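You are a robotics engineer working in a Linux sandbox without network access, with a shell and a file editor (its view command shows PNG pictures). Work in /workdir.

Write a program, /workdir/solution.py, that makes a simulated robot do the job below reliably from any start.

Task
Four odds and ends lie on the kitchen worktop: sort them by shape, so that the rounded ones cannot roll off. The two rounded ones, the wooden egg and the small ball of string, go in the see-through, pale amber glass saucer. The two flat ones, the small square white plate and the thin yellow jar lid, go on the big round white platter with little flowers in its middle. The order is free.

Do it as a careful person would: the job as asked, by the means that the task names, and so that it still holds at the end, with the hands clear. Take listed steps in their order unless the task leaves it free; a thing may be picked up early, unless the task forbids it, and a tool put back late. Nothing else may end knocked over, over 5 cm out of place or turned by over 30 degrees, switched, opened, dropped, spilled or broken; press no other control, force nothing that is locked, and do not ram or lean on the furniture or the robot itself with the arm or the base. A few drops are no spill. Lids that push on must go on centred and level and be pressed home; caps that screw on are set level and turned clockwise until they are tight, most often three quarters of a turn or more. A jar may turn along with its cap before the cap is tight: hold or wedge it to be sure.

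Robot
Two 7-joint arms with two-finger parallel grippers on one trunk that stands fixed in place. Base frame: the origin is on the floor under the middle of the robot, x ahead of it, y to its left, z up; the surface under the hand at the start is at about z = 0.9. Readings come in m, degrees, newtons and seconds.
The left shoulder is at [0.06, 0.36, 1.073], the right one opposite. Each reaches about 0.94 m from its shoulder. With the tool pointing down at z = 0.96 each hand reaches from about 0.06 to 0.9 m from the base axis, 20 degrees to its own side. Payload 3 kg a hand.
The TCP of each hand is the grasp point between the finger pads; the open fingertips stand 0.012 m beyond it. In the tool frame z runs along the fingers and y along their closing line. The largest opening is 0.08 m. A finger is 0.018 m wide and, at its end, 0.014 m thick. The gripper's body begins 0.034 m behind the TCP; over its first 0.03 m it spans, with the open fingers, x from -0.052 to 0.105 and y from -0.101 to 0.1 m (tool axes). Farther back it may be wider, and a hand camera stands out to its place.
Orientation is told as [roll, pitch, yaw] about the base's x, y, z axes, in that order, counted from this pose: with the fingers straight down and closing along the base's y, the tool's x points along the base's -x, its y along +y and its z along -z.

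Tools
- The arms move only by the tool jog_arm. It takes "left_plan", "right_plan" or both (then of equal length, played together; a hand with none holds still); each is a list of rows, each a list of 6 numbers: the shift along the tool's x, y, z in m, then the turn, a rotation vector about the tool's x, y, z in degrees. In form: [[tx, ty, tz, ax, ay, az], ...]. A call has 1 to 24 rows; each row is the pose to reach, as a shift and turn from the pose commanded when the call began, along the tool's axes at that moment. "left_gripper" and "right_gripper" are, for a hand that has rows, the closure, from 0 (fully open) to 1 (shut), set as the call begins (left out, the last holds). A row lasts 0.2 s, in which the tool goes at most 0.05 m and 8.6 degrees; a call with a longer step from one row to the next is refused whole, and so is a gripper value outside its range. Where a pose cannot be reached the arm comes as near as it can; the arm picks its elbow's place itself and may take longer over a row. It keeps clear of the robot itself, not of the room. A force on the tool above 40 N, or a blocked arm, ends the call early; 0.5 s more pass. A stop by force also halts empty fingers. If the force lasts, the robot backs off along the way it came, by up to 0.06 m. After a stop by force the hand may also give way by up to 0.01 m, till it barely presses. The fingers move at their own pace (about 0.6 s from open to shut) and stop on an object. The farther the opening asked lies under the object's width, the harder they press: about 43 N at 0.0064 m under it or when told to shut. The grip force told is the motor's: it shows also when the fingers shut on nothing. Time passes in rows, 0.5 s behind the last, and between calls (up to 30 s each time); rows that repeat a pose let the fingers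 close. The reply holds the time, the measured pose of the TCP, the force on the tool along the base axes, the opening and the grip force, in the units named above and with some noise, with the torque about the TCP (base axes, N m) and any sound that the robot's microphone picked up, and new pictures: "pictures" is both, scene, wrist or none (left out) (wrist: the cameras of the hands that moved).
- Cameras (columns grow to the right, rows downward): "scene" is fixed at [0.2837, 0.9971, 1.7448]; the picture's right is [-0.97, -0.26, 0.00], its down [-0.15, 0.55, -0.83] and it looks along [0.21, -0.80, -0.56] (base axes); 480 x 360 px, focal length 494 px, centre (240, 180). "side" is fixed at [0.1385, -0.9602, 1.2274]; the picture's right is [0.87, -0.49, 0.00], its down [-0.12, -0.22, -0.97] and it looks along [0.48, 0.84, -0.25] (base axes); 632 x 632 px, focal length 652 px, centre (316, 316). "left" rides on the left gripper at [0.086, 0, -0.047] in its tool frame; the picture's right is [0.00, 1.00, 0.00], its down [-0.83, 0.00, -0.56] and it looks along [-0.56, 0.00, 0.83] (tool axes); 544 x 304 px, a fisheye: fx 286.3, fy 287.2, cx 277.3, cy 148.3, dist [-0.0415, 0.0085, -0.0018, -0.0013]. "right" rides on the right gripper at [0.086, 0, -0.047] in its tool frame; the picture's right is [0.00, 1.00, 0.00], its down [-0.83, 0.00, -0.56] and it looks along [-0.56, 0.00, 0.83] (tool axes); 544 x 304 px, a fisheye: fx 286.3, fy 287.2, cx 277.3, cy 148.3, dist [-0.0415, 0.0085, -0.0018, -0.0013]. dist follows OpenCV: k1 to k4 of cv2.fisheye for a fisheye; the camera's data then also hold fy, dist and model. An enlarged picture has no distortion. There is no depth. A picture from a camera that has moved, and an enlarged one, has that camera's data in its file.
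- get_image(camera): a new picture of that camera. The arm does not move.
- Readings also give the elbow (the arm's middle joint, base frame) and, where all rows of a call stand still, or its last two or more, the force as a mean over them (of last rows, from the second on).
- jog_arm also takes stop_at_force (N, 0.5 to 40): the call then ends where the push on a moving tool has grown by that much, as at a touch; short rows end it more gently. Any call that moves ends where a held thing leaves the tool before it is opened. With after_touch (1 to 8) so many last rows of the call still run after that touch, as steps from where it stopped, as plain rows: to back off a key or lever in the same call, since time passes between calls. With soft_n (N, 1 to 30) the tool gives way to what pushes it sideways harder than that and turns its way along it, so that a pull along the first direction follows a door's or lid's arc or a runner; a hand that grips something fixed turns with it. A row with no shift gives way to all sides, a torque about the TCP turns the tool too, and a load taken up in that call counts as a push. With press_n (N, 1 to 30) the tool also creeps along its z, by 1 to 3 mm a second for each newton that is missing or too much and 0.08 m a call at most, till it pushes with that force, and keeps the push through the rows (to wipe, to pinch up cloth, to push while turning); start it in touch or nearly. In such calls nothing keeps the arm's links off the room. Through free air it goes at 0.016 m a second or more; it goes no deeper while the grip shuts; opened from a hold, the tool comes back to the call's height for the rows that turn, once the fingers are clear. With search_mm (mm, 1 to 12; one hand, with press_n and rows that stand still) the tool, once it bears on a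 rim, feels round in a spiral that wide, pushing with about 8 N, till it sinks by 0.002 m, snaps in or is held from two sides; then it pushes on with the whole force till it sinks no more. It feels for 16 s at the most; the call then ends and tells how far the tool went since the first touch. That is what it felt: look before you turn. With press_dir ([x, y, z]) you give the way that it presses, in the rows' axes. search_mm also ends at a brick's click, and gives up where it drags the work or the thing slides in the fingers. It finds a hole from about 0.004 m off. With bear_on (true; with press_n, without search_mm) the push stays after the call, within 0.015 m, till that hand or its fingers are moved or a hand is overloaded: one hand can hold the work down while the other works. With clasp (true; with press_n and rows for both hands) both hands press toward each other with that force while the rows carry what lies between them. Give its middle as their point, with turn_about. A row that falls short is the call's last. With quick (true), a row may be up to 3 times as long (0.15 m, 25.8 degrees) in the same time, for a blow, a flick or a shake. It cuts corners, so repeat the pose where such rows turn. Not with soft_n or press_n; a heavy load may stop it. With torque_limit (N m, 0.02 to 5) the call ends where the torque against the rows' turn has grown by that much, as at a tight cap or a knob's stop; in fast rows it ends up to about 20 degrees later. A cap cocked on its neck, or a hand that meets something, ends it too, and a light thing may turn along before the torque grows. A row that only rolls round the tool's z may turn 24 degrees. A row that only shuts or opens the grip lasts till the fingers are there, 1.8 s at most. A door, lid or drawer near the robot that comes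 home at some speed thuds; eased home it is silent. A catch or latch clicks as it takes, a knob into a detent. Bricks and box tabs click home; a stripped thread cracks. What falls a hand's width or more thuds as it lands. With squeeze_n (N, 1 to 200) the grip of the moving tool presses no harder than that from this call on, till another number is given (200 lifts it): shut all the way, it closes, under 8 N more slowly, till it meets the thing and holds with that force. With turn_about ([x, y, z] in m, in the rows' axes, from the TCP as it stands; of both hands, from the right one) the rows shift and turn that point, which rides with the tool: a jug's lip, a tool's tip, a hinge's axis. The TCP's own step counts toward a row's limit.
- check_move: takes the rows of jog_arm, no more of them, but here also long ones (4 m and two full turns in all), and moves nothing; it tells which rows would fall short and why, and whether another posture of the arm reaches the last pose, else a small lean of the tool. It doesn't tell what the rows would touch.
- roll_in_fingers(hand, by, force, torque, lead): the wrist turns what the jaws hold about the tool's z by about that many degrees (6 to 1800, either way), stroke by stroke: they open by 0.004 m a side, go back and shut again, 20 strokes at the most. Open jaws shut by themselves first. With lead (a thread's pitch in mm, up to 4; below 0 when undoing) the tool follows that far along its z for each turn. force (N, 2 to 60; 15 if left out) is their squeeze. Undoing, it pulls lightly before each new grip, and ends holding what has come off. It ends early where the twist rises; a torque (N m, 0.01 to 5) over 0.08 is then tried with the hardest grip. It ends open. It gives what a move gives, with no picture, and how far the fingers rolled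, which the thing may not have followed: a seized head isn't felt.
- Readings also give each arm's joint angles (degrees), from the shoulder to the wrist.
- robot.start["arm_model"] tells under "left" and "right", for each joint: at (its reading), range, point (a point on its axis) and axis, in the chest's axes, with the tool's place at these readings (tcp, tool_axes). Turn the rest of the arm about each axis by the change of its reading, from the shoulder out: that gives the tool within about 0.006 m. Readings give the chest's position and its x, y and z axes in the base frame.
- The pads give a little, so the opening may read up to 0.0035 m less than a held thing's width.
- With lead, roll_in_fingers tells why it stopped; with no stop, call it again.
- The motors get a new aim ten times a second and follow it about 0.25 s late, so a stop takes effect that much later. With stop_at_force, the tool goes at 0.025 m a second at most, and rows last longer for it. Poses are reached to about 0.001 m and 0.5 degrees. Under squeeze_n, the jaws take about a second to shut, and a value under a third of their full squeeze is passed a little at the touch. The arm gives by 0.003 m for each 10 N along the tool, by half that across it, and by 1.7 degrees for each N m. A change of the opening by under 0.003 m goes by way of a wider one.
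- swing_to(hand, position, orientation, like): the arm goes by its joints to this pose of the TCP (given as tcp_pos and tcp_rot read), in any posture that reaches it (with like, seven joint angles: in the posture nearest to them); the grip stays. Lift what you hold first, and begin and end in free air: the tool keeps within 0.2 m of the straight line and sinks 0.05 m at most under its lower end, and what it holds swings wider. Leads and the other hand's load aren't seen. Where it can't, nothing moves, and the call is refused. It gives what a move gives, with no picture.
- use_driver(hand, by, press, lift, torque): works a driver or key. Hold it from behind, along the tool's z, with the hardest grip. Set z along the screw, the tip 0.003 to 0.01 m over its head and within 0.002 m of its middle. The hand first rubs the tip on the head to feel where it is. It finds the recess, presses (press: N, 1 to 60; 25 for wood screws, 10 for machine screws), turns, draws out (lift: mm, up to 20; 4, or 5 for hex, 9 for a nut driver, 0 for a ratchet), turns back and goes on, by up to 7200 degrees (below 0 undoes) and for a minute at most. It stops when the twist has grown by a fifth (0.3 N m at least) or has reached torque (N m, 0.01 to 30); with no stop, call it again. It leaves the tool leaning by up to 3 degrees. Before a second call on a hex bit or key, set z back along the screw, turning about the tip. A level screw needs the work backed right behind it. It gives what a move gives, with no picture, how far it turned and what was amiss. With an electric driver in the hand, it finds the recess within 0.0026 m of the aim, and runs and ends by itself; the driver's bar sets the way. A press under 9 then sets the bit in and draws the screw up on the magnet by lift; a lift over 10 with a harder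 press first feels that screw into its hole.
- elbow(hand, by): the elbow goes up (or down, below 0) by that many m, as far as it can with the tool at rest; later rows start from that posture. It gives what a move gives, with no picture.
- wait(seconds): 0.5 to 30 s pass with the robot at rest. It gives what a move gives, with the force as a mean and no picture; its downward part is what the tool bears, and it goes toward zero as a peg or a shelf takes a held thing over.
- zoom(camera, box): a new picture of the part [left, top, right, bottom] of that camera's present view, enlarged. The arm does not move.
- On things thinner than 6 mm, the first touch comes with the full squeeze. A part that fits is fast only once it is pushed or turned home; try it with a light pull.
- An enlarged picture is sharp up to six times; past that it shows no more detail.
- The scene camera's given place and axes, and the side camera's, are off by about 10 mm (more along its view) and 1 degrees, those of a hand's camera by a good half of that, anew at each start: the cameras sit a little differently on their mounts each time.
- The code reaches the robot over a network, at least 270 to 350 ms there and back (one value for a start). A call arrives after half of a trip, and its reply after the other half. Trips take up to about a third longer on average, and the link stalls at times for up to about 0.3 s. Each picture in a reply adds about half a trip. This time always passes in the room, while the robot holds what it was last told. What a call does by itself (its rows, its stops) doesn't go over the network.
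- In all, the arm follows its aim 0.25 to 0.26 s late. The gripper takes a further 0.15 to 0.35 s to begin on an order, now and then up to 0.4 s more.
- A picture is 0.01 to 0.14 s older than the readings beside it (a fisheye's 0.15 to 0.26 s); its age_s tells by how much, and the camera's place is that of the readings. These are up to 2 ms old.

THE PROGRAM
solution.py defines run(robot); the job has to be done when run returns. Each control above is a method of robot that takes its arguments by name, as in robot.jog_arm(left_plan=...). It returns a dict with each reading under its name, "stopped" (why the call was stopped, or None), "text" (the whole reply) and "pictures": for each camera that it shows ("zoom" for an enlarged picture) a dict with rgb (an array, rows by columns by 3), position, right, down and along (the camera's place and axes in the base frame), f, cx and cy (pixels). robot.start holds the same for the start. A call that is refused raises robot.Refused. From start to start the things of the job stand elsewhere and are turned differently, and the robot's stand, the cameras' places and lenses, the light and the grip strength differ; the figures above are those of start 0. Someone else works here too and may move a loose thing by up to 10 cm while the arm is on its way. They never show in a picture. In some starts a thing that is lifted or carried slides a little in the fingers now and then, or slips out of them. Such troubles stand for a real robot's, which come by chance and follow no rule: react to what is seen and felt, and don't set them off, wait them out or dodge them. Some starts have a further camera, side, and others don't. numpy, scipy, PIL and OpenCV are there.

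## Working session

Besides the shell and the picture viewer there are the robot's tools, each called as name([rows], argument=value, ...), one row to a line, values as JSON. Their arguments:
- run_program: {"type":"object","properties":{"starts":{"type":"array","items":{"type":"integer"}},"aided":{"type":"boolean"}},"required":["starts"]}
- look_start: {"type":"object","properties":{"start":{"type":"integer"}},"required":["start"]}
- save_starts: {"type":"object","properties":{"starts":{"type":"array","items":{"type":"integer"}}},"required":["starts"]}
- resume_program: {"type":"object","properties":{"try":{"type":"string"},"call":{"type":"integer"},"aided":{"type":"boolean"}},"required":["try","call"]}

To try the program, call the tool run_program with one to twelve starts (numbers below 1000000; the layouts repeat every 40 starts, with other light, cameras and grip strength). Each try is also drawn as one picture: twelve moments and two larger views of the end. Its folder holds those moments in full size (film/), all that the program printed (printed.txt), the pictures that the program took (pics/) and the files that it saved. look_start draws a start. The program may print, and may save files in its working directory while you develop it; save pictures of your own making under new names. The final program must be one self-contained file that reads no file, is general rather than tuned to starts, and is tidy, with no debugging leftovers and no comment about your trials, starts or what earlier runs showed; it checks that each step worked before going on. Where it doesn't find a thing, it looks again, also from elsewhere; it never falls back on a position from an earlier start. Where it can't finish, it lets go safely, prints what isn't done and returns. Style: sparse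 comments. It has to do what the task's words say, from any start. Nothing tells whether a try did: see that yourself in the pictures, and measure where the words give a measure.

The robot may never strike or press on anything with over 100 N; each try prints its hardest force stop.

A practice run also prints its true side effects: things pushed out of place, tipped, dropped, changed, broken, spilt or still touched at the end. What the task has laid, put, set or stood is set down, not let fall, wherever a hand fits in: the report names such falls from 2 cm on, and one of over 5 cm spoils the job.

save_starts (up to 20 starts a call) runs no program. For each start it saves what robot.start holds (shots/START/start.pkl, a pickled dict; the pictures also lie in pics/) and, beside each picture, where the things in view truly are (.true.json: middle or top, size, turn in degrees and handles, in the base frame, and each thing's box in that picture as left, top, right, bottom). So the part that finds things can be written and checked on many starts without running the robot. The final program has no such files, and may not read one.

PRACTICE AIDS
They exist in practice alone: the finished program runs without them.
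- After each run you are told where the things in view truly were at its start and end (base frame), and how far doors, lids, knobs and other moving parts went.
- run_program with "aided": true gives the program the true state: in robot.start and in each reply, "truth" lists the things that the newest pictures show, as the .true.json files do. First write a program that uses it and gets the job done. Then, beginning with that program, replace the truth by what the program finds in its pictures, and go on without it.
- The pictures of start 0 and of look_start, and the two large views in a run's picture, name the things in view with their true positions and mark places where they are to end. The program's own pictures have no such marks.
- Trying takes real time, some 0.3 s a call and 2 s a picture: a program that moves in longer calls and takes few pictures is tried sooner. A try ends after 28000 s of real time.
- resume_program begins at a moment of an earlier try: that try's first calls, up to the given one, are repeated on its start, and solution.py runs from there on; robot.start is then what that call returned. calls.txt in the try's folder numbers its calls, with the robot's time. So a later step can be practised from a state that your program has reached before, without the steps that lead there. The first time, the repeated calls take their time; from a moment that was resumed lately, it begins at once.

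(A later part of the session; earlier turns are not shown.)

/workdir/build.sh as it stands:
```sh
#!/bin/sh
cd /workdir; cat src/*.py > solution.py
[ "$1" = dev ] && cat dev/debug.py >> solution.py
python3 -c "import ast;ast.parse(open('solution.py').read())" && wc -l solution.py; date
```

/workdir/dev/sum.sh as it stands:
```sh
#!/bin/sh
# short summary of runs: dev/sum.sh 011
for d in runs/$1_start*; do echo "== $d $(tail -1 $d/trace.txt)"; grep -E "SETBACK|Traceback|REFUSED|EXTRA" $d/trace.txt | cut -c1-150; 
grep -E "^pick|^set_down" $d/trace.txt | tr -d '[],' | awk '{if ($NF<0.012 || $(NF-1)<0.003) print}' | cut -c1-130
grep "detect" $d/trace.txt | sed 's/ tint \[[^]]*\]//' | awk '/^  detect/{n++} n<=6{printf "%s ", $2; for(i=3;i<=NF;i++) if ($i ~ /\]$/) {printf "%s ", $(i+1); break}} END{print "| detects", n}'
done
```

run_program(starts=[120,122,128,130,131,142,152,155], aided=true)

```text
start 120: the program ran to its end; ended at 406 s after 200 calls; force stops 0; side effects: none; picture: runs/028_start120/film.png
truly, at the start (base frame, m): darning egg middle [0.78, -0.189, 0.92], turned 176.0 degrees; amber glass saucer middle [0.606, -0.021, 0.911], turned 14.0 degrees; small ball of kitchen string middle [0.911, -0.317, 0.921], turned -14.0 degrees; pulp tray middle [0.6, -0.21, 0.905], turned -180.0 degrees; floral cake platter middle [0.703, -0.428, 0.911], turned -180.0 degrees; spare jar lid middle [0.575, 0.299, 0.905], turned -11.0 degrees; murex shell middle [0.858, 0.016, 0.963], turned -118.0 degrees; dishwasher programme dial middle [0.539, -0.429, 0.782], turned to 0.0 degrees (shut 0.0, open 210.0); upturned steel saucepan middle [0.52, -0.663, 0.962], turned 156.0 degrees; wicker table mat middle [0.87, 0.035, 0.904],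 turned -180.0 degrees; cheese cube middle [0.66, 0.44, 0.919], turned 162.0 degrees; dishwasher load dial middle [0.539, -0.149, 0.768], turned to 0.0 degrees (shut 0.0, open 90.0); washing machine temperature dial middle [0.539, 0.139, 0.774], turned to -0.0 degrees (shut 0.0, open 210.0)
truly, at the end (base frame, m): darning egg middle [0.615, -0.003, 0.925], turned 162.0 degrees; amber glass saucer middle [0.606, -0.021, 0.911], turned 14.0 degrees; small ball of kitchen string middle [0.576, -0.036, 0.926], turned 31.0 degrees; pulp tray middle [0.701, -0.467, 0.911], turned -180.0 degrees; floral cake platter middle [0.703, -0.428, 0.911], turned 180.0 degrees; spare jar lid middle [0.704, -0.37, 0.911], turned 34.0 degrees; cheese cube middle [0.66, 0.44, 0.919], turned 162.0 degrees; upturned steel saucepan middle [0.52, -0.663, 0.962], turned 156.0 degrees; cheese saucer middle [0.64, 0.57, 0.907], turned -90.0 degrees; dishwasher programme dial middle [0.539, -0.429, 0.782], turned to 0.0 degrees (shut 0.0, open 210.0); cheese grater crank middle [0.737, 0.555, 1.042], turned to -0.1 degrees (shut 0.0, open 360.0); left tilt-out flap middle [0.266, -0.563, 0.787], turned to -0.0 degrees (shut 0.0, open 40.0); cheese cube middle [0.71, 0.44, 0.919], turned -171.0 degrees; small cheese board middle [0.71, 0.44, 0.904], turned -90.0 degrees
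truly, parts that move: dishwasher programme dial turns from 0 (shut) to 210 (open) degrees: 0 at the start, 0 to 0 on the way, 0 at the end; dishwasher load dial turns from 0 (shut) to 90 (open) degrees: 0 at the start, 0 to 0 on the way, 0 at the end; washing machine temperature dial turns from 0 (shut) to 210 (open) degrees: -0 at the start, -0 to -0 on the way, -0 at the end; cheese grater crank turns from 0 (shut) to 360 (open) degrees: -0.1 at the start, -0.1 to -0.1 on the way, -0.1 at the end; left tilt-out flap turns from 0 (shut) to 40 (open) degrees: -0 at the start, -0 to -0 on the way, -0 at the end; washing machine programme dial turns from 0 (shut) to 210 (open) degrees: -0 at the start, -0 to -0 on the way, -0 at the end; washing machine spin dial turns from 0 (shut) to 90 (open) degrees: -0 at the start, -0 to -0 on the way, -0 at the end; washing machine start button slides from 0 (shut) to 4 (open) mm: -0 at the start, -0 to -0 on the way, -0 at the end
Done: the square plate lies in its place, the platter.
Done: the yellow lid lies in its place, the platter.
Done: the wooden egg lies in its place, the glass saucer.
Done: the ball of string lies in its place, the glass saucer.

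start 122: the program ran to its end; ended at 448 s after 223 calls; force stops 0; side effects: none; picture: runs/028_start122/film.png
truly, at the start (base frame, m): darning egg middle [0.778, -0.207, 0.92], turned 45.0 degrees; amber glass saucer middle [0.626, -0.01, 0.911], turned -103.0 degrees; small ball of kitchen string middle [0.895, -0.313, 0.921], turned -69.0 degrees; pulp tray middle [0.639, -0.204, 0.905], turned 105.0 degrees; floral cake platter middle [0.703, -0.428, 0.911], turned -180.0 degrees; spare jar lid middle [0.682, 0.282, 0.905], turned -1.0 degrees; upturned steel saucepan middle [0.52, -0.663, 0.962], turned 156.0 degrees; honey dipper middle [0.869, -0.555, 1.087], turned -140.0 degrees; dishwasher programme dial middle [0.539, -0.429, 0.782], turned to 0.0 degrees (shut 0.0, open 210.0)
truly, at the end (base frame, m): darning egg middle [0.611, 0.005, 0.925], turned 39.0 degrees; amber glass saucer middle [0.626, -0.01, 0.911], turned -103.0 degrees; small ball of kitchen string middle [0.658, -0.026, 0.926], turned -69.0 degrees; pulp tray middle [0.703, -0.466, 0.911], turned 90.0 degrees; floral cake platter middle [0.703, -0.428, 0.911], turned 180.0 degrees; spare jar lid middle [0.701, -0.373, 0.911], turned 30.0 degrees; cheese cube middle [0.66, 0.44, 0.919], turned 162.0 degrees; upturned steel saucepan middle [0.52, -0.663, 0.962], turned 156.0 degrees; cheese saucer middle [0.64, 0.57, 0.907], turned -90.0 degrees; cheese grater crank middle [0.737, 0.555, 1.042], turned to -0.1 degrees (shut 0.0, open 360.0); dishwasher programme dial middle [0.539, -0.429, 0.782], turned to 0.0 degrees (shut 0.0, open 210.0); left tilt-out flap middle [0.266, -0.563, 0.787], turned to -0.0 degrees (shut 0.0, open 40.0); cheese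 cube middle [0.71, 0.44, 0.919], turned -171.0 degrees; small cheese board middle [0.71, 0.44, 0.904], turned -90.0 degrees
truly, parts that move: dishwasher programme dial turns from 0 (shut) to 210 (open) degrees: 0 at the start, 0 to 0 on the way, 0 at the end; left tilt-out flap turns from 0 (shut) to 40 (open) degrees: -0 at the start, -0 to -0 on the way, -0 at the end; washing machine programme dial turns from 0 (shut) to 210 (open) degrees: -0 at the start, -0 to -0 on the way, -0 at the end; washing machine temperature dial turns from 0 (shut) to 210 (open) degrees: -0 at the start, -0 to -0 on the way, -0 at the end; washing machine spin dial turns from 0 (shut) to 90 (open) degrees: -0 at the start, -0 to -0 on the way, -0 at the end; cheese grater crank turns from 0 (shut) to 360 (open) degrees: -0.1 at the start, -0.1 to -0.1 on the way, -0.1 at the end; washing machine start button slides from 0 (shut) to 4 (open) mm: -0 at the start, -0 to -0 on the way, -0 at the end; dishwasher load dial turns from 0 (shut) to 90 (open) degrees: 0 at the start, 0 to 0 on the way, 0 at the end
Setback: the wooden egg is no longer where it was.
Done: the square plate lies in its place, the platter.
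Done: the yellow lid lies in its place, the platter.
Done: the wooden egg lies in its place, the glass saucer.
Done: the ball of string lies in its place, the glass saucer.

start 128: the program ran to its end; ended at 502 s after 236 calls; force stops 0; side effects: none; picture: runs/028_start128/film.png
truly, at the start (base frame, m): darning egg middle [0.85, -0.218, 0.92], turned -114.0 degrees; amber glass saucer middle [0.633, -0.063, 0.911], turned 180.0 degrees; small ball of kitchen string middle [0.899, -0.342, 0.921], turned 107.0 degrees; pulp tray middle [0.6, -0.21, 0.905], turned 180.0 degrees; floral cake platter middle [0.703, -0.428, 0.911], turned 180.0 degrees; spare jar lid middle [0.662, 0.318, 0.905], turned -16.0 degrees; murex shell middle [0.858, 0.015, 0.963], turned -118.0 degrees; wicker table mat middle [0.87, 0.035, 0.904], turned 180.0 degrees; dishwasher programme dial middle [0.539, -0.429, 0.782], turned to 0.0 degrees (shut 0.0, open 210.0); washing machine temperature dial middle [0.539, 0.139, 0.774], turned to -0.0 degrees (shut 0.0, open 210.0); upturned steel saucepan middle [0.519, -0.663, 0.962], turned 156.0 degrees; washing machine programme dial middle [0.539, 0.044, 0.772], turned to -0.0 degrees (shut 0.0, open 210.0); washing machine spin dial middle [0.539, 0.214, 0.774], turned to -0.0 degrees (shut 0.0, open 90.0); cheese cube middle [0.66, 0.44, 0.919], turned 162.0 degrees; cheese cube middle [0.71, 0.44, 0.919], turned -171.0 degrees; washing machine start button middle [0.544, 0.294, 0.772], slid to -0.0 (shut 0.0, open 0.004)
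truly, at the end (base frame, m): darning egg middle [0.654, -0.065, 0.925], turned -99.0 degrees; amber glass saucer middle [0.633, -0.063, 0.911], turned 180.0 degrees; small ball of kitchen string middle [0.602, -0.079, 0.926], turned 167.0 degrees; pulp tray middle [0.702, -0.391, 0.911], turned 180.0 degrees; floral cake platter middle [0.703, -0.428, 0.911], turned 180.0 degrees; spare jar lid middle [0.676, -0.484, 0.911], turned 14.0 degrees; cheese cube middle [0.66, 0.44, 0.919], turned 162.0 degrees; upturned steel saucepan middle [0.519, -0.663, 0.962], turned 156.0 degrees; cheese saucer middle [0.64, 0.57, 0.907], turned -90.0 degrees; cheese grater crank middle [0.737, 0.555, 1.042], turned to -0.1 degrees (shut 0.0, open 360.0); dishwasher programme dial middle [0.539, -0.429, 0.782], turned to 0.0 degrees (shut 0.0, open 210.0); cheese cube middle [0.71, 0.44, 0.919], turned -171.0 degrees; left tilt-out flap middle [0.265, -0.563, 0.787], turned to -0.0 degrees (shut 0.0, open 40.0); small cheese board middle [0.71, 0.44, 0.904], turned -90.0 degrees; washing machine start button middle [0.544, 0.294, 0.772], slid to -0.0 (shut 0.0, open 0.004)
truly, parts that move: dishwasher programme dial turns from 0 (shut) to 210 (open) degrees: 0 at the start, 0 to 0 on the way, 0 at the end; washing machine temperature dial turns from 0 (shut) to 210 (open) degrees: -0 at the start, -0 to -0 on the way, -0 at the end; washing machine programme dial turns from 0 (shut) to 210 (open) degrees: -0 at the start, -0 to -0 on the way, -0 at the end; washing machine spin dial turns from 0 (shut) to 90 (open) degrees: -0 at the start, -0 to -0 on the way, -0 at the end; washing machine start button slides from 0 (shut) to 4 (open) mm: -0 at the start, -0 to -0 on the way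, -0 at the end; left tilt-out flap turns from 0 (shut) to 40 (open) degrees: -0 at the start, -0 to -0 on the way, -0 at the end; cheese grater crank turns from 0 (shut) to 360 (open) degrees: -0.1 at the start, -0.1 to -0.1 on the way, -0.1 at the end; dishwasher load dial turns from 0 (shut) to 90 (open) degrees: 0 at the start, 0 to 0 on the way, 0 at the end
Done: the square plate lies in its place, the platter.
Done: the yellow lid lies in its place, the platter.
Done: the wooden egg lies in its place, the glass saucer.
Done: the ball of string lies in its place, the glass saucer.

start 130: the program ran to its end; ended at 465 s after 228 calls; force stops 0; side effects: none; picture: runs/028_start130/film.png
truly, at the start (base frame, m): darning egg middle [0.757, -0.226, 0.92], turned 95.0 degrees; amber glass saucer middle [0.66, -0.02, 0.911], turned -176.0 degrees; small ball of kitchen string middle [0.922, -0.142, 0.921], turned -84.0 degrees; pulp tray middle [0.6, -0.21, 0.905], turned 180.0 degrees; floral cake platter middle [0.703, -0.428, 0.911], turned 180.0 degrees; spare jar lid middle [0.571, 0.293, 0.905], turned 44.0 degrees; murex shell middle [0.858, 0.015, 0.963], turned -118.0 degrees; wicker table mat middle [0.87, 0.035, 0.904], turned 180.0 degrees; washing machine temperature dial middle [0.539, 0.139, 0.774], turned to -0.0 degrees (shut 0.0, open 210.0); washing machine programme dial middle [0.539, 0.044, 0.772], turned to -0.0 degrees (shut 0.0, open 210.0); washing machine spin dial middle [0.539, 0.214, 0.774], turned to -0.0 degrees (shut 0.0, open 90.0); cheese cube middle [0.66, 0.44, 0.919], turned 162.0 degrees
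truly, at the end (base frame, m): darning egg middle [0.677, -0.013, 0.925], turned 109.0 degrees; amber glass saucer middle [0.66, -0.02, 0.911], turned -176.0 degrees; small ball of kitchen string middle [0.625, -0.002, 0.926], turned -53.0 degrees; pulp tray middle [0.702, -0.468, 0.911], turned 180.0 degrees; floral cake platter middle [0.703, -0.428, 0.911], turned 180.0 degrees; spare jar lid middle [0.701, -0.37, 0.911], turned 90.0 degrees; cheese cube middle [0.66, 0.44, 0.919], turned 162.0 degrees; upturned steel saucepan middle [0.519, -0.663, 0.962], turned 156.0 degrees; cheese saucer middle [0.64, 0.57, 0.907], turned -90.0 degrees; cheese grater crank middle [0.737, 0.555, 1.042], turned to -0.1 degrees (shut 0.0, open 360.0); dishwasher programme dial middle [0.539, -0.429, 0.782], turned to 0.0 degrees (shut 0.0, open 210.0); left tilt-out flap middle [0.265, -0.563, 0.787], turned to -0.0 degrees (shut 0.0, open 40.0); cheese cube middle [0.71, 0.44, 0.919], turned -171.0 degrees; small cheese board middle [0.71, 0.44, 0.904], turned -90.0 degrees
truly, parts that move: washing machine temperature dial turns from 0 (shut) to 210 (open) degrees: -0 at the start, -0 to -0 on the way, -0 at the end; washing machine programme dial turns from 0 (shut) to 210 (open) degrees: -0 at the start, -0 to -0 on the way, -0 at the end; washing machine spin dial turns from 0 (shut) to 90 (open) degrees: -0 at the start, -0 to -0 on the way, -0 at the end; cheese grater crank turns from 0 (shut) to 360 (open) degrees: -0.1 at the start, -0.1 to -0.1 on the way, -0.1 at the end; dishwasher programme dial turns from 0 (shut) to 210 (open) degrees: 0 at the start, 0 to 0 on the way, 0 at the end; left tilt-out flap turns from 0 (shut) to 40 (open) degrees: -0 at the start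, -0 to -0 on the way, -0 at the end; washing machine start button slides from 0 (shut) to 4 (open) mm: -0 at the start, -0 to -0 on the way, -0 at the end; dishwasher load dial turns from 0 (shut) to 90 (open) degrees: 0 at the start, 0 to 0 on the way, 0 at the end
Done: the square plate lies in its place, the platter.
Done: the yellow lid lies in its place, the platter.
Done: the wooden egg lies in its place, the glass saucer.
Done: the ball of string lies in its place, the glass saucer.

start 131: the program ran to its end; ended at 552 s after 267 calls; force stops 0; side effects: none; picture: runs/028_start131/film.png
truly, at the start (base frame, m): darning egg middle [0.948, -0.366, 0.92], turned 86.0 degrees; amber glass saucer middle [0.683, -0.113, 0.911], turned 180.0 degrees; small ball of kitchen string middle [0.917, -0.246, 0.921], turned 59.0 degrees; pulp tray middle [0.65, -0.26, 0.905], turned -180.0 degrees; floral cake platter middle [0.753, -0.478, 0.911], turned -180.0 degrees; spare jar lid middle [0.659, 0.164, 0.905], turned 140.0 degrees; cheese cube middle [0.71, 0.39, 0.919], turned 162.0 degrees; cheese cube middle [0.76, 0.39, 0.919], turned -171.0 degrees; murex shell middle [0.908, -0.034, 0.963], turned -118.0 degrees; small cheese board middle [0.76, 0.39, 0.904], turned -90.0 degrees; cheese cube middle [0.81, 0.39, 0.919], turned 171.0 degrees; washing machine spin dial middle [0.589, 0.164, 0.774], turned to -0.0 degrees (shut 0.0, open 90.0); washing machine temperature dial middle [0.589, 0.089, 0.774], turned to -0.0 degrees (shut 0.0, open 210.0); wicker table mat middle [0.92, -0.015, 0.904], turned -180.0 degrees; washing machine start button middle [0.594, 0.244, 0.772], slid to -0.0 (shut 0.0, open 0.004); cheese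 grater crank middle [0.787, 0.505, 1.042], turned to -0.1 degrees (shut 0.0, open 360.0)
truly, at the end (base frame, m): darning egg middle [0.7, -0.096, 0.925], turned 85.0 degrees; amber glass saucer middle [0.683, -0.113, 0.911], turned 180.0 degrees; small ball of kitchen string middle [0.651, -0.123, 0.925], turned 112.0 degrees; pulp tray middle [0.755, -0.44, 0.911], turned 180.0 degrees; floral cake platter middle [0.753, -0.478, 0.911], turned -180.0 degrees; spare jar lid middle [0.73, -0.53, 0.911], turned 165.0 degrees; cheese cube middle [0.71, 0.39, 0.919], turned 162.0 degrees; cheese saucer middle [0.69, 0.52, 0.907], turned -90.0 degrees; left tilt-out flap middle [0.316, -0.613, 0.787], turned to -0.0 degrees (shut 0.0, open 40.0)
truly, parts that move: washing machine spin dial turns from 0 (shut) to 90 (open) degrees: -0 at the start, -0 to -0 on the way, -0 at the end; washing machine temperature dial turns from 0 (shut) to 210 (open) degrees: -0 at the start, -0 to -0 on the way, -0 at the end; washing machine start button slides from 0 (shut) to 4 (open) mm: -0 at the start, -0 to -0 on the way, -0 at the end; cheese grater crank turns from 0 (shut) to 360 (open) degrees: -0.1 at the start, -0.1 to -0.1 on the way, -0.1 at the end; left tilt-out flap turns from 0 (shut) to 40 (open) degrees: -0 at the start, -0 to -0 on the way, -0 at the end; detergent drawer slides from 0 (shut) to 150 (open) mm: 0 at the start, 0 to 0 on the way, 0 at the end; dishwasher programme dial turns from 0 (shut) to 210 (open) degrees: 0 at the start, 0 to 0 on the way, 0 at the end; dishwasher load dial turns from 0 (shut) to 90 (open) degrees: 0 at the start, 0 to 0 on the way, 0 at the end
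Setback: the yellow lid is not in the fingers.
Setback: the right arm did not get through: stopped in row 11 (right hand): the held thing left the tool; the commanded pose is now the measured one.
Done: the square plate lies in its place, the platter.
Done: the yellow lid lies in its place, the platter.
Done: the wooden egg lies in its place, the glass saucer.
Done: the ball of string lies in its place, the glass saucer.

start 142: the program ran to its end; ended at 379 s after 185 calls; force stops 0; side effects: none; picture: runs/028_start142/film.png
truly, at the start (base frame, m): darning egg middle [0.905, -0.316, 0.92], turned 44.0 degrees; amber glass saucer middle [0.633, -0.063, 0.911], turned 180.0 degrees; small ball of kitchen string middle [0.78, -0.216, 0.921], turned -154.0 degrees; pulp tray middle [0.568, -0.213, 0.905], turned 1.0 degrees; floral cake platter middle [0.703, -0.428, 0.911], turned -180.0 degrees; spare jar lid middle [0.687, 0.105, 0.905], turned 35.0 degrees; upturned steel saucepan middle [0.52, -0.663, 0.962], turned 156.0 degrees; dishwasher programme dial middle [0.539, -0.429, 0.782], turned to 0.0 degrees (shut 0.0, open 210.0); honey dipper middle [0.869, -0.555, 1.087], turned -140.0 degrees; murex shell middle [0.858, 0.016, 0.963], turned -118.0 degrees; pottery dove middle [0.9, -0.62, 1.118], turned -138.0 degrees; dishwasher load dial middle [0.539, -0.149, 0.768], turned to 0.0 degrees (shut 0.0, open 90.0); wicker table mat middle [0.87, 0.035, 0.904], turned -180.0 degrees; cheese cube middle [0.66, 0.44, 0.919], turned 162.0 degrees; washing machine temperature dial middle [0.539, 0.139, 0.774], turned to -0.0 degrees (shut 0.0, open 210.0); old serving plate middle [0.925, -0.62, 1.079], turned 152.0 degrees
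truly, at the end (base frame, m): darning egg middle [0.627, -0.048, 0.925], turned 8.0 degrees; amber glass saucer middle [0.633, -0.063, 0.911], turned 180.0 degrees; small ball of kitchen string middle [0.664, -0.077, 0.926], turned 175.0 degrees; pulp tray middle [0.702, -0.39, 0.911], turned 1.0 degrees; floral cake platter middle [0.703, -0.428, 0.911], turned -180.0 degrees; spare jar lid middle [0.679, -0.482, 0.911], turned 58.0 degrees; cheese cube middle [0.66, 0.44, 0.919], turned 162.0 degrees; upturned steel saucepan middle [0.52, -0.663, 0.962], turned 156.0 degrees; cheese saucer middle [0.64, 0.57, 0.907], turned -90.0 degrees; dishwasher programme dial middle [0.539, -0.429, 0.782], turned to 0.0 degrees (shut 0.0, open 210.0); cheese grater crank middle [0.737, 0.555, 1.042], turned to -0.1 degrees (shut 0.0, open 360.0); left tilt-out flap middle [0.266, -0.563, 0.787], turned to -0.0 degrees (shut 0.0, open 40.0); cheese cube middle [0.71, 0.44, 0.919], turned -171.0 degrees; small cheese board middle [0.71, 0.44, 0.904], turned -90.0 degrees; washing machine start button middle [0.544, 0.294, 0.772], slid to -0.0 (shut 0.0, open 0.004)
truly, parts that move: dishwasher programme dial turns from 0 (shut) to 210 (open) degrees: 0 at the start, 0 to 0 on the way, 0 at the end; dishwasher load dial turns from 0 (shut) to 90 (open) degrees: 0 at the start, 0 to 0 on the way, 0 at the end; washing machine temperature dial turns from 0 (shut) to 210 (open) degrees: -0 at the start, -0 to -0 on the way, -0 at the end; left tilt-out flap turns from 0 (shut) to 40 (open) degrees: -0 at the start, -0 to -0 on the way, -0 at the end; cheese grater crank turns from 0 (shut) to 360 (open) degrees: -0.1 at the start, -0.1 to -0.1 on the way, -0.1 at the end; washing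 machine spin dial turns from 0 (shut) to 90 (open) degrees: -0 at the start, -0 to -0 on the way, -0 at the end; washing machine programme dial turns from 0 (shut) to 210 (open) degrees: -0 at the start, -0 to -0 on the way, -0 at the end; washing machine start button slides from 0 (shut) to 4 (open) mm: -0 at the start, -0 to -0 on the way, -0 at the end
Done: the square plate lies in its place, the platter.
Done: the yellow lid lies in its place, the platter.
Done: the wooden egg lies in its place, the glass saucer.
Done: the ball of string lies in its place, the glass saucer.

start 152: the program ran to its end; ended at 445 s after 216 calls; force stops 0; side effects: none; picture: runs/028_start152/film.png
truly, at the start (base frame, m): darning egg middle [0.802, -0.213, 0.92], turned -30.0 degrees; amber glass saucer middle [0.684, 0.069, 0.911], turned -145.0 degrees; small ball of kitchen string middle [0.923, -0.155, 0.921], turned -96.0 degrees; pulp tray middle [0.659, -0.212, 0.905], turned -87.0 degrees; floral cake platter middle [0.753, -0.428, 0.911], turned 180.0 degrees; spare jar lid middle [0.637, 0.311, 0.905], turned -84.0 degrees; washing machine temperature dial middle [0.589, 0.139, 0.774], turned to -0.0 degrees (shut 0.0, open 210.0); washing machine programme dial middle [0.589, 0.044, 0.772], turned to -0.0 degrees (shut 0.0, open 210.0); washing machine spin dial middle [0.589, 0.214, 0.774], turned to -0.0 degrees (shut 0.0, open 90.0); dishwasher programme dial middle [0.589, -0.429, 0.782], turned to 0.0 degrees (shut 0.0, open 210.0); murex shell middle [0.908, 0.015, 0.963], turned -118.0 degrees; dishwasher load dial middle [0.589, -0.149, 0.768], turned to 0.0 degrees (shut 0.0, open 90.0); washing machine start button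 middle [0.594, 0.294, 0.772], slid to -0.0 (shut 0.0, open 0.004); cheese cube middle [0.71, 0.44, 0.919], turned 162.0 degrees; upturned steel saucepan middle [0.569, -0.663, 0.962], turned 156.0 degrees; wicker table mat middle [0.92, 0.035, 0.904], turned 180.0 degrees
truly, at the end (base frame, m): darning egg middle [0.698, 0.085, 0.925], turned -45.0 degrees; amber glass saucer middle [0.684, 0.069, 0.911], turned -145.0 degrees; small ball of kitchen string middle [0.678, 0.035, 0.926], turned -125.0 degrees; pulp tray middle [0.752, -0.471, 0.911], turned -86.0 degrees; floral cake platter middle [0.753, -0.428, 0.911], turned 180.0 degrees; spare jar lid middle [0.753, -0.372, 0.911], turned -55.0 degrees; left tilt-out flap middle [0.315, -0.563, 0.787], turned to -0.0 degrees (shut 0.0, open 40.0); upturned steel saucepan middle [0.569, -0.663, 0.962], turned 156.0 degrees; cheese cube middle [0.71, 0.44, 0.919], turned 162.0 degrees
truly, parts that move: washing machine temperature dial turns from 0 (shut) to 210 (open) degrees: -0 at the start, -0 to -0 on the way, -0 at the end; washing machine programme dial turns from 0 (shut) to 210 (open) degrees: -0 at the start, -0 to -0 on the way, -0 at the end; washing machine spin dial turns from 0 (shut) to 90 (open) degrees: -0 at the start, -0 to -0 on the way, -0 at the end; dishwasher programme dial turns from 0 (shut) to 210 (open) degrees: 0 at the start, 0 to 0 on the way, 0 at the end; dishwasher load dial turns from 0 (shut) to 90 (open) degrees: 0 at the start, 0 to 0 on the way, 0 at the end; washing machine start button slides from 0 (shut) to 4 (open) mm: -0 at the start, -0 to -0 on the way, -0 at the end; left tilt-out flap turns from 0 (shut) to 40 (open) degrees: -0 at the start, -0 to -0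 on the way, -0 at the end; cheese grater crank turns from 0 (shut) to 360 (open) degrees: -0.1 at the start, -0.1 to -0.1 on the way, -0.1 at the end
Done: the square plate lies in its place, the platter.
Done: the yellow lid lies in its place, the platter.
Done: the wooden egg lies in its place, the glass saucer.
Done: the ball of string lies in its place, the glass saucer.

start 155: the program ran to its end; ended at 499 s after 237 calls; force stops 0; side effects: none; picture: runs/028_start155/film.png
truly, at the start (base frame, m): darning egg middle [0.847, -0.148, 0.92], turned -180.0 degrees; amber glass saucer middle [0.683, -0.063, 0.911], turned 180.0 degrees; small ball of kitchen string middle [0.886, -0.232, 0.921], turned 152.0 degrees; pulp tray middle [0.65, -0.21, 0.905], turned 180.0 degrees; floral cake platter middle [0.753, -0.428, 0.911], turned 180.0 degrees; spare jar lid middle [0.63, 0.286, 0.905], turned -67.0 degrees; upturned steel saucepan middle [0.569, -0.663, 0.962], turned 156.0 degrees; honey dipper middle [0.918, -0.555, 1.087], turned -140.0 degrees; dishwasher programme dial middle [0.589, -0.429, 0.782], turned to 0.0 degrees (shut 0.0, open 210.0); dishwasher load dial middle [0.589, -0.149, 0.768], turned to 0.0 degrees (shut 0.0, open 90.0)
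truly, at the end (base frame, m): darning egg middle [0.687, -0.053, 0.925], turned -179.0 degrees; amber glass saucer middle [0.683, -0.063, 0.911], turned 180.0 degrees; small ball of kitchen string middle [0.651, -0.078, 0.926], turned 167.0 degrees; pulp tray middle [0.75, -0.391, 0.911], turned -180.0 degrees; floral cake platter middle [0.753, -0.428, 0.911], turned 180.0 degrees; spare jar lid middle [0.727, -0.492, 0.911], turned -36.0 degrees; left tilt-out flap middle [0.315, -0.563, 0.787], turned to -0.0 degrees (shut 0.0, open 40.0); upturned steel saucepan middle [0.569, -0.663, 0.962], turned 156.0 degrees; cheese cube middle [0.71, 0.44, 0.919], turned 162.0 degrees
truly, parts that move: dishwasher programme dial turns from 0 (shut) to 210 (open) degrees: 0 at the start, 0 to 0 on the way, 0 at the end; dishwasher load dial turns from 0 (shut) to 90 (open) degrees: 0 at the start, 0 to 0 on the way, 0 at the end; left tilt-out flap turns from 0 (shut) to 40 (open) degrees: -0 at the start, -0 to -0 on the way, -0 at the end; washing machine temperature dial turns from 0 (shut) to 210 (open) degrees: -0 at the start, -0 to -0 on the way, -0 at the end; washing machine start button slides from 0 (shut) to 4 (open) mm: -0 at the start, -0 to -0 on the way, -0 at the end; washing machine spin dial turns from 0 (shut) to 90 (open) degrees: -0 at the start, -0 to -0 on the way, -0 at the end; cheese grater crank turns from 0 (shut) to 360 (open) degrees: -0.1 at the start, -0.1 to -0.1 on the way, -0.1 at the end; dishwasher start button slides from 0 (shut) to 4 (open) mm: -0 at the start, -0 to -0 on the way, -0 at the end
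Setback: the yellow lid is no longer where it was.
Done: the square plate lies in its place, the platter.
Done: the yellow lid lies in its place, the platter.
Done: the wooden egg lies in its place, the glass saucer.
Done: the ball of string lies in its place, the glass saucer.
```

```bash
cd /workdir && python3 dev/t_slip.py 028; dev/sum.sh 028; grep -A22 -E "^pick.*lid" runs/028_start131/trace.txt | cut -c1-170 | head -90
```

```text
028_start120 F 10.4 plate dz+0.2 g3.9 | lid dz+0.1 g76.6 | lid dz-0.1 g76.8 | egg dz-0.1 g41.6 | ball dz-0.3 g39.1
028_start122 F 10.3 plate dz-0.1 g4.0 | lid dz+0.1 g76.2 | lid dz+0.2 g76.3 | egg dz-0.4 g41.6 | ball dz+0.1 g38.7
028_start128 F 10.2 plate dz-0.1 g3.8 | lid dz+0.1 g76.7 | lid dz+0.0 g76.6 | egg dz+0.1 g41.0 | ball dz+0.0 g38.9
028_start130 F 11.3 plate dz+0.0 g3.9 | lid dz+0.0 g76.5 | lid dz-0.2 g76.5 | egg dz-0.3 g41.6 | ball dz+0.7 g38.6
028_start131 F 12.8 plate dz-0.1 g3.9 | lid SLIP(z0) g0.0 | lid dz+0.0 g76.8 | lid dz+5.8 g76.1 | egg dz-0.2 g40.3 | ball SLIP(z44) g38.6>18.0 | ball dz-0.1 g38.8
028_start142 F 11.1 plate dz-0.8 g4.5 | lid dz+0.3 g76.9>76.2 | egg dz+0.1 g40.9>40.3 | ball dz-0.2 g38.9
028_start152 F 8.8 plate dz+0.0 g4.2 | lid dz+3.5 g76.3 | lid dz-0.3 g76.6 | egg dz+0.2 g41.6 | ball dz+5.4 g41.5>38.0
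028_start155 F 11.9 plate dz-0.9 g4.0 | lid dz-0.2 g76.9 | lid dz-1.2 g76.6 | egg dz+0.0 g40.3 | ball dz+6.6 g39.2
== runs/028_start120 END cpu 69 views 57 calls 200 t 405.4
platter 0.69 saucer 0.70 plate 0.70 lid 0.75 egg 0.63 string 0.65 | detects 35
== runs/028_start122 END cpu 82 views 66 calls 223 t 448.3
SETBACK the wooden egg is no longer where it was
platter 0.69 saucer 0.65 plate 0.71 lid 0.68 egg 0.67 string 0.62 | detects 39
== runs/028_start128 END cpu 125 views 69 calls 236 t 501.7
platter 0.68 saucer 0.70 plate 0.70 lid 0.78 egg 0.55 string 0.42 | detects 41
== runs/028_start130 END cpu 86 views 65 calls 228 t 464.3
pick @203 t409.2 right ball of string 0.917 -0.142 0.928 -23.0 3.0 -34.0 gap 0.060 clear 0.013 0.011
platter 0.69 saucer 0.71 plate 0.71 lid 0.73 egg 0.66 string 0.44 | detects 38
== runs/028_start131 END cpu 119 views 75 calls 267 t 551.5
SETBACK the yellow lid is not in the fingers
SETBACK the right arm did not get through: stopped in row 11 (right hand): the held thing left the tool; the commanded pose is now the measured one
platter 0.74 saucer 0.67 plate 0.74 lid 0.82 egg 0.57 string 0.59 | detects 46
== runs/028_start142 END cpu 72 views 56 calls 185 t 378.6
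platter 0.72 saucer 0.69 plate 0.69 lid 0.77 egg 0.59 string 0.67 | detects 33
== runs/028_start152 END cpu 83 views 63 calls 216 t 444.9
platter 0.66 saucer 0.67 plate 0.69 lid 0.76 egg 0.59 string 0.37 | detects 38
== runs/028_start155 END cpu 126 views 70 calls 237 t 498.5
SETBACK the yellow lid is no longer where it was
platter 0.67 saucer 0.68 plate 0.69 lid 0.73 egg 0.46 string 0.46 | detects 45
pick @98 t198.9 left yellow lid [0.66, 0.165, 0.914] [-18.0, 0.0, 0.0] gap 0.080 clear [0.025, 0.025]
  detect lid* v[32] 0.98 [0.659, 0.165] | -0.09 [0.651, 0.11] tint [0.43, 0.01] err [0.0, 1.0] 0.1s
   #100 t201.7 l n6 [0.6597, 0.1645, 0.9296] [0.0, 0.0, -17.8] gap 0.08 0.1 F [0.4, -0.9, -0.7]  
   #101 t204.9 l n12 [0.6597, 0.1645, 0.9124] [0.0, 0.1, -17.8] gap 0.08 0.1 F [1.0, 1.4, 0.3] {'t_force': 3.5} row 12 TOUCH
   #102 t206.4 l n3 [0.6597, 0.1645, 0.9124] [0.0, 0.0, -17.8] gap 0.08 0.0 F [-0.1, -0.2, 0.8]  
   #103 t208.4 l n3 [0.6598, 0.1646, 0.9125] [0.0, 0.0, -17.8] gap 0.0 19.6 F [0.7, -0.2, 0.0] {'gripper': 1.0} 
SETBACK the yellow lid is not in the fingers
let_go @103 t208.4 
   #104 t209.8 l n3 [0.6598, 0.1646, 0.9124] [0.0, 0.0, -17.8] gap 0.0 19.0 F [0.7, 0.1, 0.0] {'gripper': 1.0} 
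   #105 t212.0 l n3 [0.6598, 0.1646, 0.9124] [0.0, 0.0, -17.8] gap 0.08 0.1 F [0.3, 0.2, 0.0] {'gripper': 0.0} 
   #106 t214.4 l n8 [0.6588, 0.1658, 0.9679] [0.0, 0.0, -17.8] gap 0.08 0.0 F [-0.3, -0.3, -0.2]  
transfer @106 t214.4 yellow lid level 0.9000 l[-2.8, 2.7, -0.4] r[3.0, 1.0, 2.4]
   #108 t217.8 l n11 [0.6967, 0.1536, 1.0195] [0.0, -0.1, 22.0] gap 0.08 0.0 F [-0.2, -0.8, -0.2]  
   #110 t220.0 l n4 [0.678, 0.1983, 1.0188] [-0.1, -0.1, 22.0] gap 0.08 0.1 F [-0.1, -0.4, 0.4]  
  detect lid v[33, 34] 0.81 [0.751, 0.136] tint [0.53, 0.23] err [-0.0, 1.0] 0.2s
  detect lid v[33, 34] 0.81 [0.75, 0.135] | 0.11 [0.703, 0.382] tint [0.53, 0.23] err [-0.0, 0.0] 0.2s
   #113 t227.1 l n19 [0.7454, 0.0988, 1.0189] [0.0, 0.0, -57.8] gap 0.08 0.1 F [-0.7, 0.2, -0.6]  
   #115 t229.2 l n4 [0.788, 0.1253, 1.0207] [-0.1, 0.0, -57.8] gap 0.08 0.0 F [-0.4, -0.3, -1.1]  
  detect lid v[35, 36] 0.89 [0.752, 0.136] | -0.06 [0.81, 0.076] tint [0.44, 0.02] err [1.0, 1.0] 0.2s
   #118 t235.8 l n11 [0.7512, 0.1382, 0.9706] [-0.1, 0.1, -17.6] gap 0.08 0.0 F [-0.7, -0.4, 0.4]  
pick @118 t235.8 left yellow lid [0.752, 0.136, 0.914] [-18.0, 0.0, 0.0] gap 0.080 clear [0.025, 0.025]
  detect lid* v[37] 1.00 [0.752, 0.136] | -0.06 [0.755, 0.09] tint [0.46, 0.01] err [1.0, 1.0] 0.1s
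   #120 t238.6 l n6 [0.752, 0.1354, 0.9279] [-0.1, 0.1, -17.7] gap 0.08 0.1 F [-1.2, 0.3, 0.2]  
   #121 t241.9 l n12 [0.7527, 0.1355, 0.9126] [-0.1, 0.1, -17.6] gap 0.08 0.1 F [-0.5, 0.6, 0.6] {'t_force': 3.5} row 12 TOUCH
   #122 t243.4 l n3 [0.7532, 0.1355, 0.913] [-0.1, 0.1, -17.7] gap 0.08 0.2 F [0.4, -1.1, 0.6]  
   #123 t245.2 l n3 [0.7531, 0.1355, 0.913] [-0.1, 0.1, -17.6] gap 0.0768 26.2 F [0.1, 0.3, 0.2] {'gripper': 1.0} 
   #124 t247.3 l n6 [0.7512, 0.1364, 0.9593] [-0.1, 0.1, -17.7] gap 0.0768 26.6 F [-0.3, 0.0, -0.6]  
   #126 t250.4 l n8 [0.6781, 0.0842, 0.9599] [-0.1, 0.1, -17.7] gap 0.0768 26.0 F [0.5, 0.1, -0.3]  
set_down @126 t250.4 [0.678, 0.083, 0.914] [-18.0, 0.0, 0.0] spot [0.678, 0.083, 0.9, 0.0, 0.0, 0.0] clear [0.025, 0.025]
   #127 t254.5 l n18 [0.6769, 0.0839, 0.913] [-0.1, 0.1, -17.7] gap 0.0768 26.5 F [0.0, -0.1, -0.1] {'t_force': 3.5} row 16 TOUCH
   #128 t255.9 l n3 [0.6771, 0.0847, 0.9131] [-0.1, 0.1, -17.7] gap 0.08 0.0 F [-0.2, 0.7, -0.2] {'gripper': 0.0} 
   #129 t258.4 l n8 [0.6769, 0.0845, 0.9677] [-0.1, 0.1, -17.7] gap 0.08 0.1 F [0.0, 0.9, 0.5]  
transfer @129 t258.4 yellow lid level 0.9003 l[-2.9, 3.0, -0.8] r[3.0, 1.0, 2.4]
   #131 t261.7 l n10 [0.7133, 0.0684, 1.0199] [-0.2, 0.1, 15.9] gap 0.08 0.0 F [-1.1, 0.1, -0.3]  
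   #133 t263.8 l n4 [0.6993, 0.1141, 1.0218] [-0.2, 0.1, 15.9] gap 0.08 0.0 F [0.7, -0.2, 0.2]  
  detect lid* v[38, 39] 1.06 [0.676, 0.086] | -0.03 [0.727, -0.006] tint [0.42, 0.01] err [1.0, 1.0] 0.2s
   #136 t271.1 l n18 [0.361, 0.3914, 1.1725] [-0.3, 0.1, 0.0] gap 0.08 0.1 F [0.3, 0.0, -0.4]  
   #137 t273.1 r n3 [0.3597, -0.3885, 1.1719] [0.1, -0.1, 0.0] gap 0.0802 0.1 F [-0.8, 0.6, 0.3] {'gripper': 0.0} 
   #139 t279.0 r n23 [0.6759, 0.0868, 0.9678] [-0.1, -0.3, 36.0] gap 0.0802 0.0 F [-0.6, -1.0, -1.2]  
pick @139 t279.0 right yellow lid [0.676, 0.086, 0.914] [36.0, 0.0, 0.0] gap 0.080 clear [0.025, 0.025]
  detect lid* v[40] 1.00 [0.674, 0.085] tint [0.5, 0.21] err [-1.0, 0.0] 0.1s
   #141 t281.9 r n6 [0.6751, 0.0885, 0.9313] [-0.1, -0.3, 36.0] gap 0.0802 0.0 F [-0.8, 0.8, -0.2]  
   #142 t283.3 r n3 [0.6755, 0.0859, 0.9311] [-0.1, -0.3, 36.0] gap 0.0802 0.0 F [-0.6, -0.4, 0.1]  
   #143 t286.5 r n12 [0.6755, 0.0855, 0.9124] [-0.1, -0.2, 36.0] gap 0.0802 0.0 F [0.7, 0.3, -0.4] {'t_force': 3.5} row 12 TOUCH
   #144 t288.0 r n3 [0.6758, 0.0858, 0.9136] [-0.1, -0.3, 36.0] gap 0.0802 0.1 F [0.3, 0.1, -0.1]  
   #145 t289.8 r n3 [0.6757, 0.0858, 0.9134] [-0.1, -0.3, 36.0] gap 0.0761 26.4 F [0.5, 0.2, 1.0] {'gripper': 1.0} 
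   #146 t291.8 r n6 [0.6744, 0.0848, 0.9595] [-0.1, -0.3, 36.0] gap 0.0761 26.4 F [-0.4, 0.0, -0.3]  
   #148 t297.4 r n21 [0.7028, -0.2218, 0.96] [0.2, -0.3, 50.7] gap 0.0756 24.6 F [-0.2, 1.3, 0.9]  
   #149 t302.7 r n22 [0.7297, -0.5295, 0.9582] [0.0, -0.3, 65.7] gap 0.0756 24.5 F [1.2, -0.1, 0.9]  
  detect platter* v[41] 0.90 [0.753, -0.478] tint [0.0, 0.0] err [-0.0, -0.0] 0.1s
set_down @150 t302.7 [0.729, -0.531, 0.92] [66.0, 0.0, 0.0] spot [0.729, -0.531, 0.906, 0.524, 0.0, 0.0] clear [0.016, 0.024]
   #151 t306.7 r n17 [0.73, -0.5295, 0.9252] [0.0, -0.3, 65.7] gap 0.0756 24.5 F [0.3, 0.4, 0.4] {'t_force': 3.5} row 11 TOUCH
   #152 t308.5 r n3 [0.73, -0.5296, 0.9252] [0.0, -0.3, 65.7] gap 0.0801 0.0 F [-0.4, -0.3, -0.2] {'gripper': 0.0} 
   #153 t311.0 r n8 [0.7291, -0.5296, 0.9794] [0.0, -0.3, 65.7] gap 0.0801 0.1 F [0.4, -0.4, -1.0]  
inspect @153 t311.0 platter
   #155 t316.0 r n18 [0.7076, -0.4931, 1.0508] [0.0, -11.9, -9.7] gap 0.0801 0.1 F [0.3, 0.2, 0.0]  
   #157 t318.1 r n4 [0.7166, -0.4449, 1.0513] [-0.1, -11.9, -9.7] gap 0.0801 0.0 F [0.5, -0.1, -0.2]  
  detect platter* v[42, 43] 1.00 [0.751, -0.478] tint [-0.02, -0.1] err [-2.0, 0.0] 0.2s
  detect plate* v[42, 43] 1.01 [0.751, -0.44] | 0.47 [0.855, -0.622] tint [-0.01, -0.03] err [-4.0, 0.0] 1.6s
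  detect lid* v[42, 43] 1.02 [0.728, -0.53] | 0.03 [0.841, -0.441] tint [0.51, 0.13] err [-2.0, -0.0] 0.3s
inspect @158 t318.1 glass saucer
   #160 t326.2 r n13 [0.7206, -0.1194, 1.0208] [0.0, 0.1, 21.9] gap 0.0801 0.0 F [-0.6, -0.2, -0.9]  
```

View /workdir/runs/028_start131/film.png

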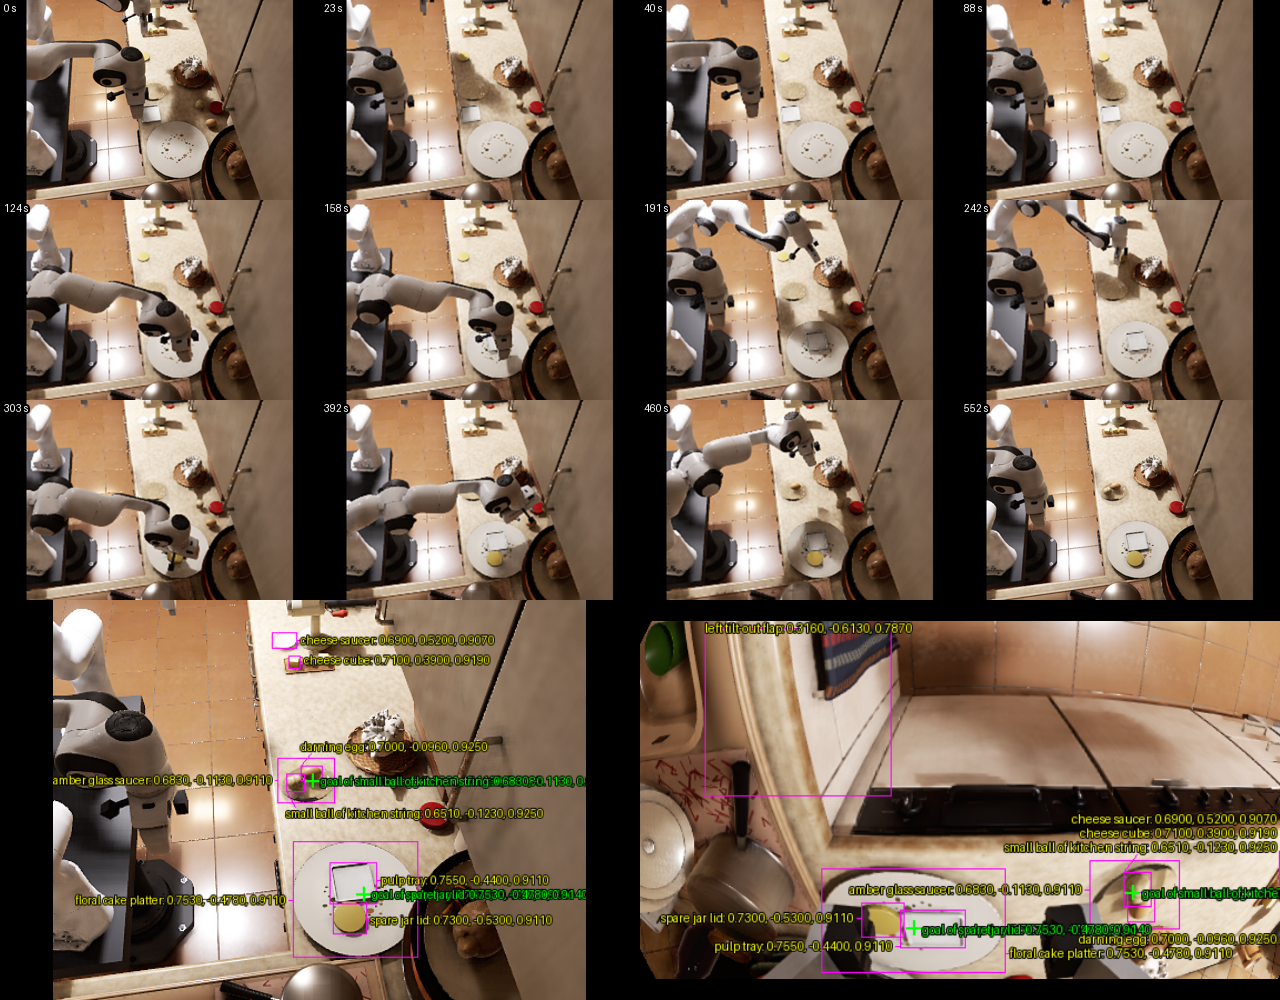

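```bash
cd /workdir && ./build.sh && awk 'length>100' solution.py | wc -l; grep -nE "truth|open\(|pickle|debug|trial|start [0-9]|TODO|print\(" solution.py; python3 -m pyflakes solution.py 2>&1 | head; python3 - <<'EOF'
import ast,re,collections
s=open('/workdir/solution.py').read(); t=ast.parse(s)
names=[n.name for n in ast.walk(t) if isinstance(n,(ast.FunctionDef,ast.ClassDef))]
for n in t.body:
    if isinstance(n,ast.Assign):
        names+=[x.id for tt in n.targets for x in ast.walk(tt) if isinstance(x,ast.Name)]
for n in set(names):
    if len(re.findall(r'\b'+n+r'\b',s))<2: print('unused',n)
EOF
grep -n "#" solution.py; sed -n 55,85p solution.py; cp solution.py dev/final_v9.py; cp -r src src_v9
```

```text
1418 solution.py
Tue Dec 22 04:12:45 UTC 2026
0
1389:            print(f"Setback: {trouble}.")
1416:            print(f"Done: the {kind.name} lies in its place, the {dish.name}.")
1418:            print(f"NOT done: the {kind.name} is not seen in its place, the {dish.name}.")
python3.13: No module named pyflakes
unused run
40:# The shut hand in the tool frame, mirrored in y: tip, finger, body, rear block, camera, wrist.
195:# ---------------------------------------------------------------------------------- pictures
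399:# ---------------------------------------------------------------------------- finding things
544:# ---------------------------------------------------------------------------------- the room
749:# ---------------------------------------------------------------------------------- the arms
907:# ---------------------------------------------------------------------------------- planning
1031:# ----------------------------------------------------------------------------------- the job
1041:    # Moving
1063:    # Looking
1225:    # Choosing
1248:    # Handling
class Kind:
    """`sure` is the likeness that settles it, and `relief` the weight of stereo depth in that.

    `tint` bounds how much more yellow and more red it is than its surroundings.
    """
    name: str
    shape: str
    radius: float
    height: float
    sure: float
    tint: tuple
    relief: float = 0.0
    turns: tuple = (0.0,)
    half_length: float = 0.0
    floor_radius: float = 0.0
    floor_height: float = 0.0
    squeeze: float = 28.0


EGG = Kind("wooden egg", "oval", 0.0205, 0.040, 0.57, ((0.03, 0.35), (-0.01, 0.40)), relief=0.08,
           turns=tuple(np.radians(range(10, 180, 20))), half_length=0.030, squeeze=12.0)
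BALL = Kind("ball of string", "barrel", 0.020, 0.042, 0.57, ((0.02, 0.25), (-0.2, 0.2)), relief=0.2,
            turns=tuple(np.radians(range(0, 181, 30))), squeeze=12.0)
LID = Kind("yellow lid", "drum", 0.0385, 0.011, 0.45, ((0.20, 0.90), (-0.15, 0.20)))
PLATE = Kind("square plate", "square", 0.050, 0.010, 0.52, ((-0.15, 0.03), (-0.30, 0.06)),
             turns=tuple(np.radians(range(3, 90, 6))), floor_height=0.0047)
SAUCER = Kind("glass saucer", "dish", 0.078, 0.021, 0.48, ((-0.03, 0.20), (-0.10, 0.15)),
              floor_radius=0.050, floor_height=0.005)
PLATTER = Kind("platter", "dish", 0.148, 0.022, 0.55, ((-0.15, 0.05), (-0.30, 0.02)),
               floor_radius=0.096, floor_height=0.006)
GOALS = {PLATE: PLATTER, LID: PLATTER, EGG: SAUCER, BALL: SAUCER}
```

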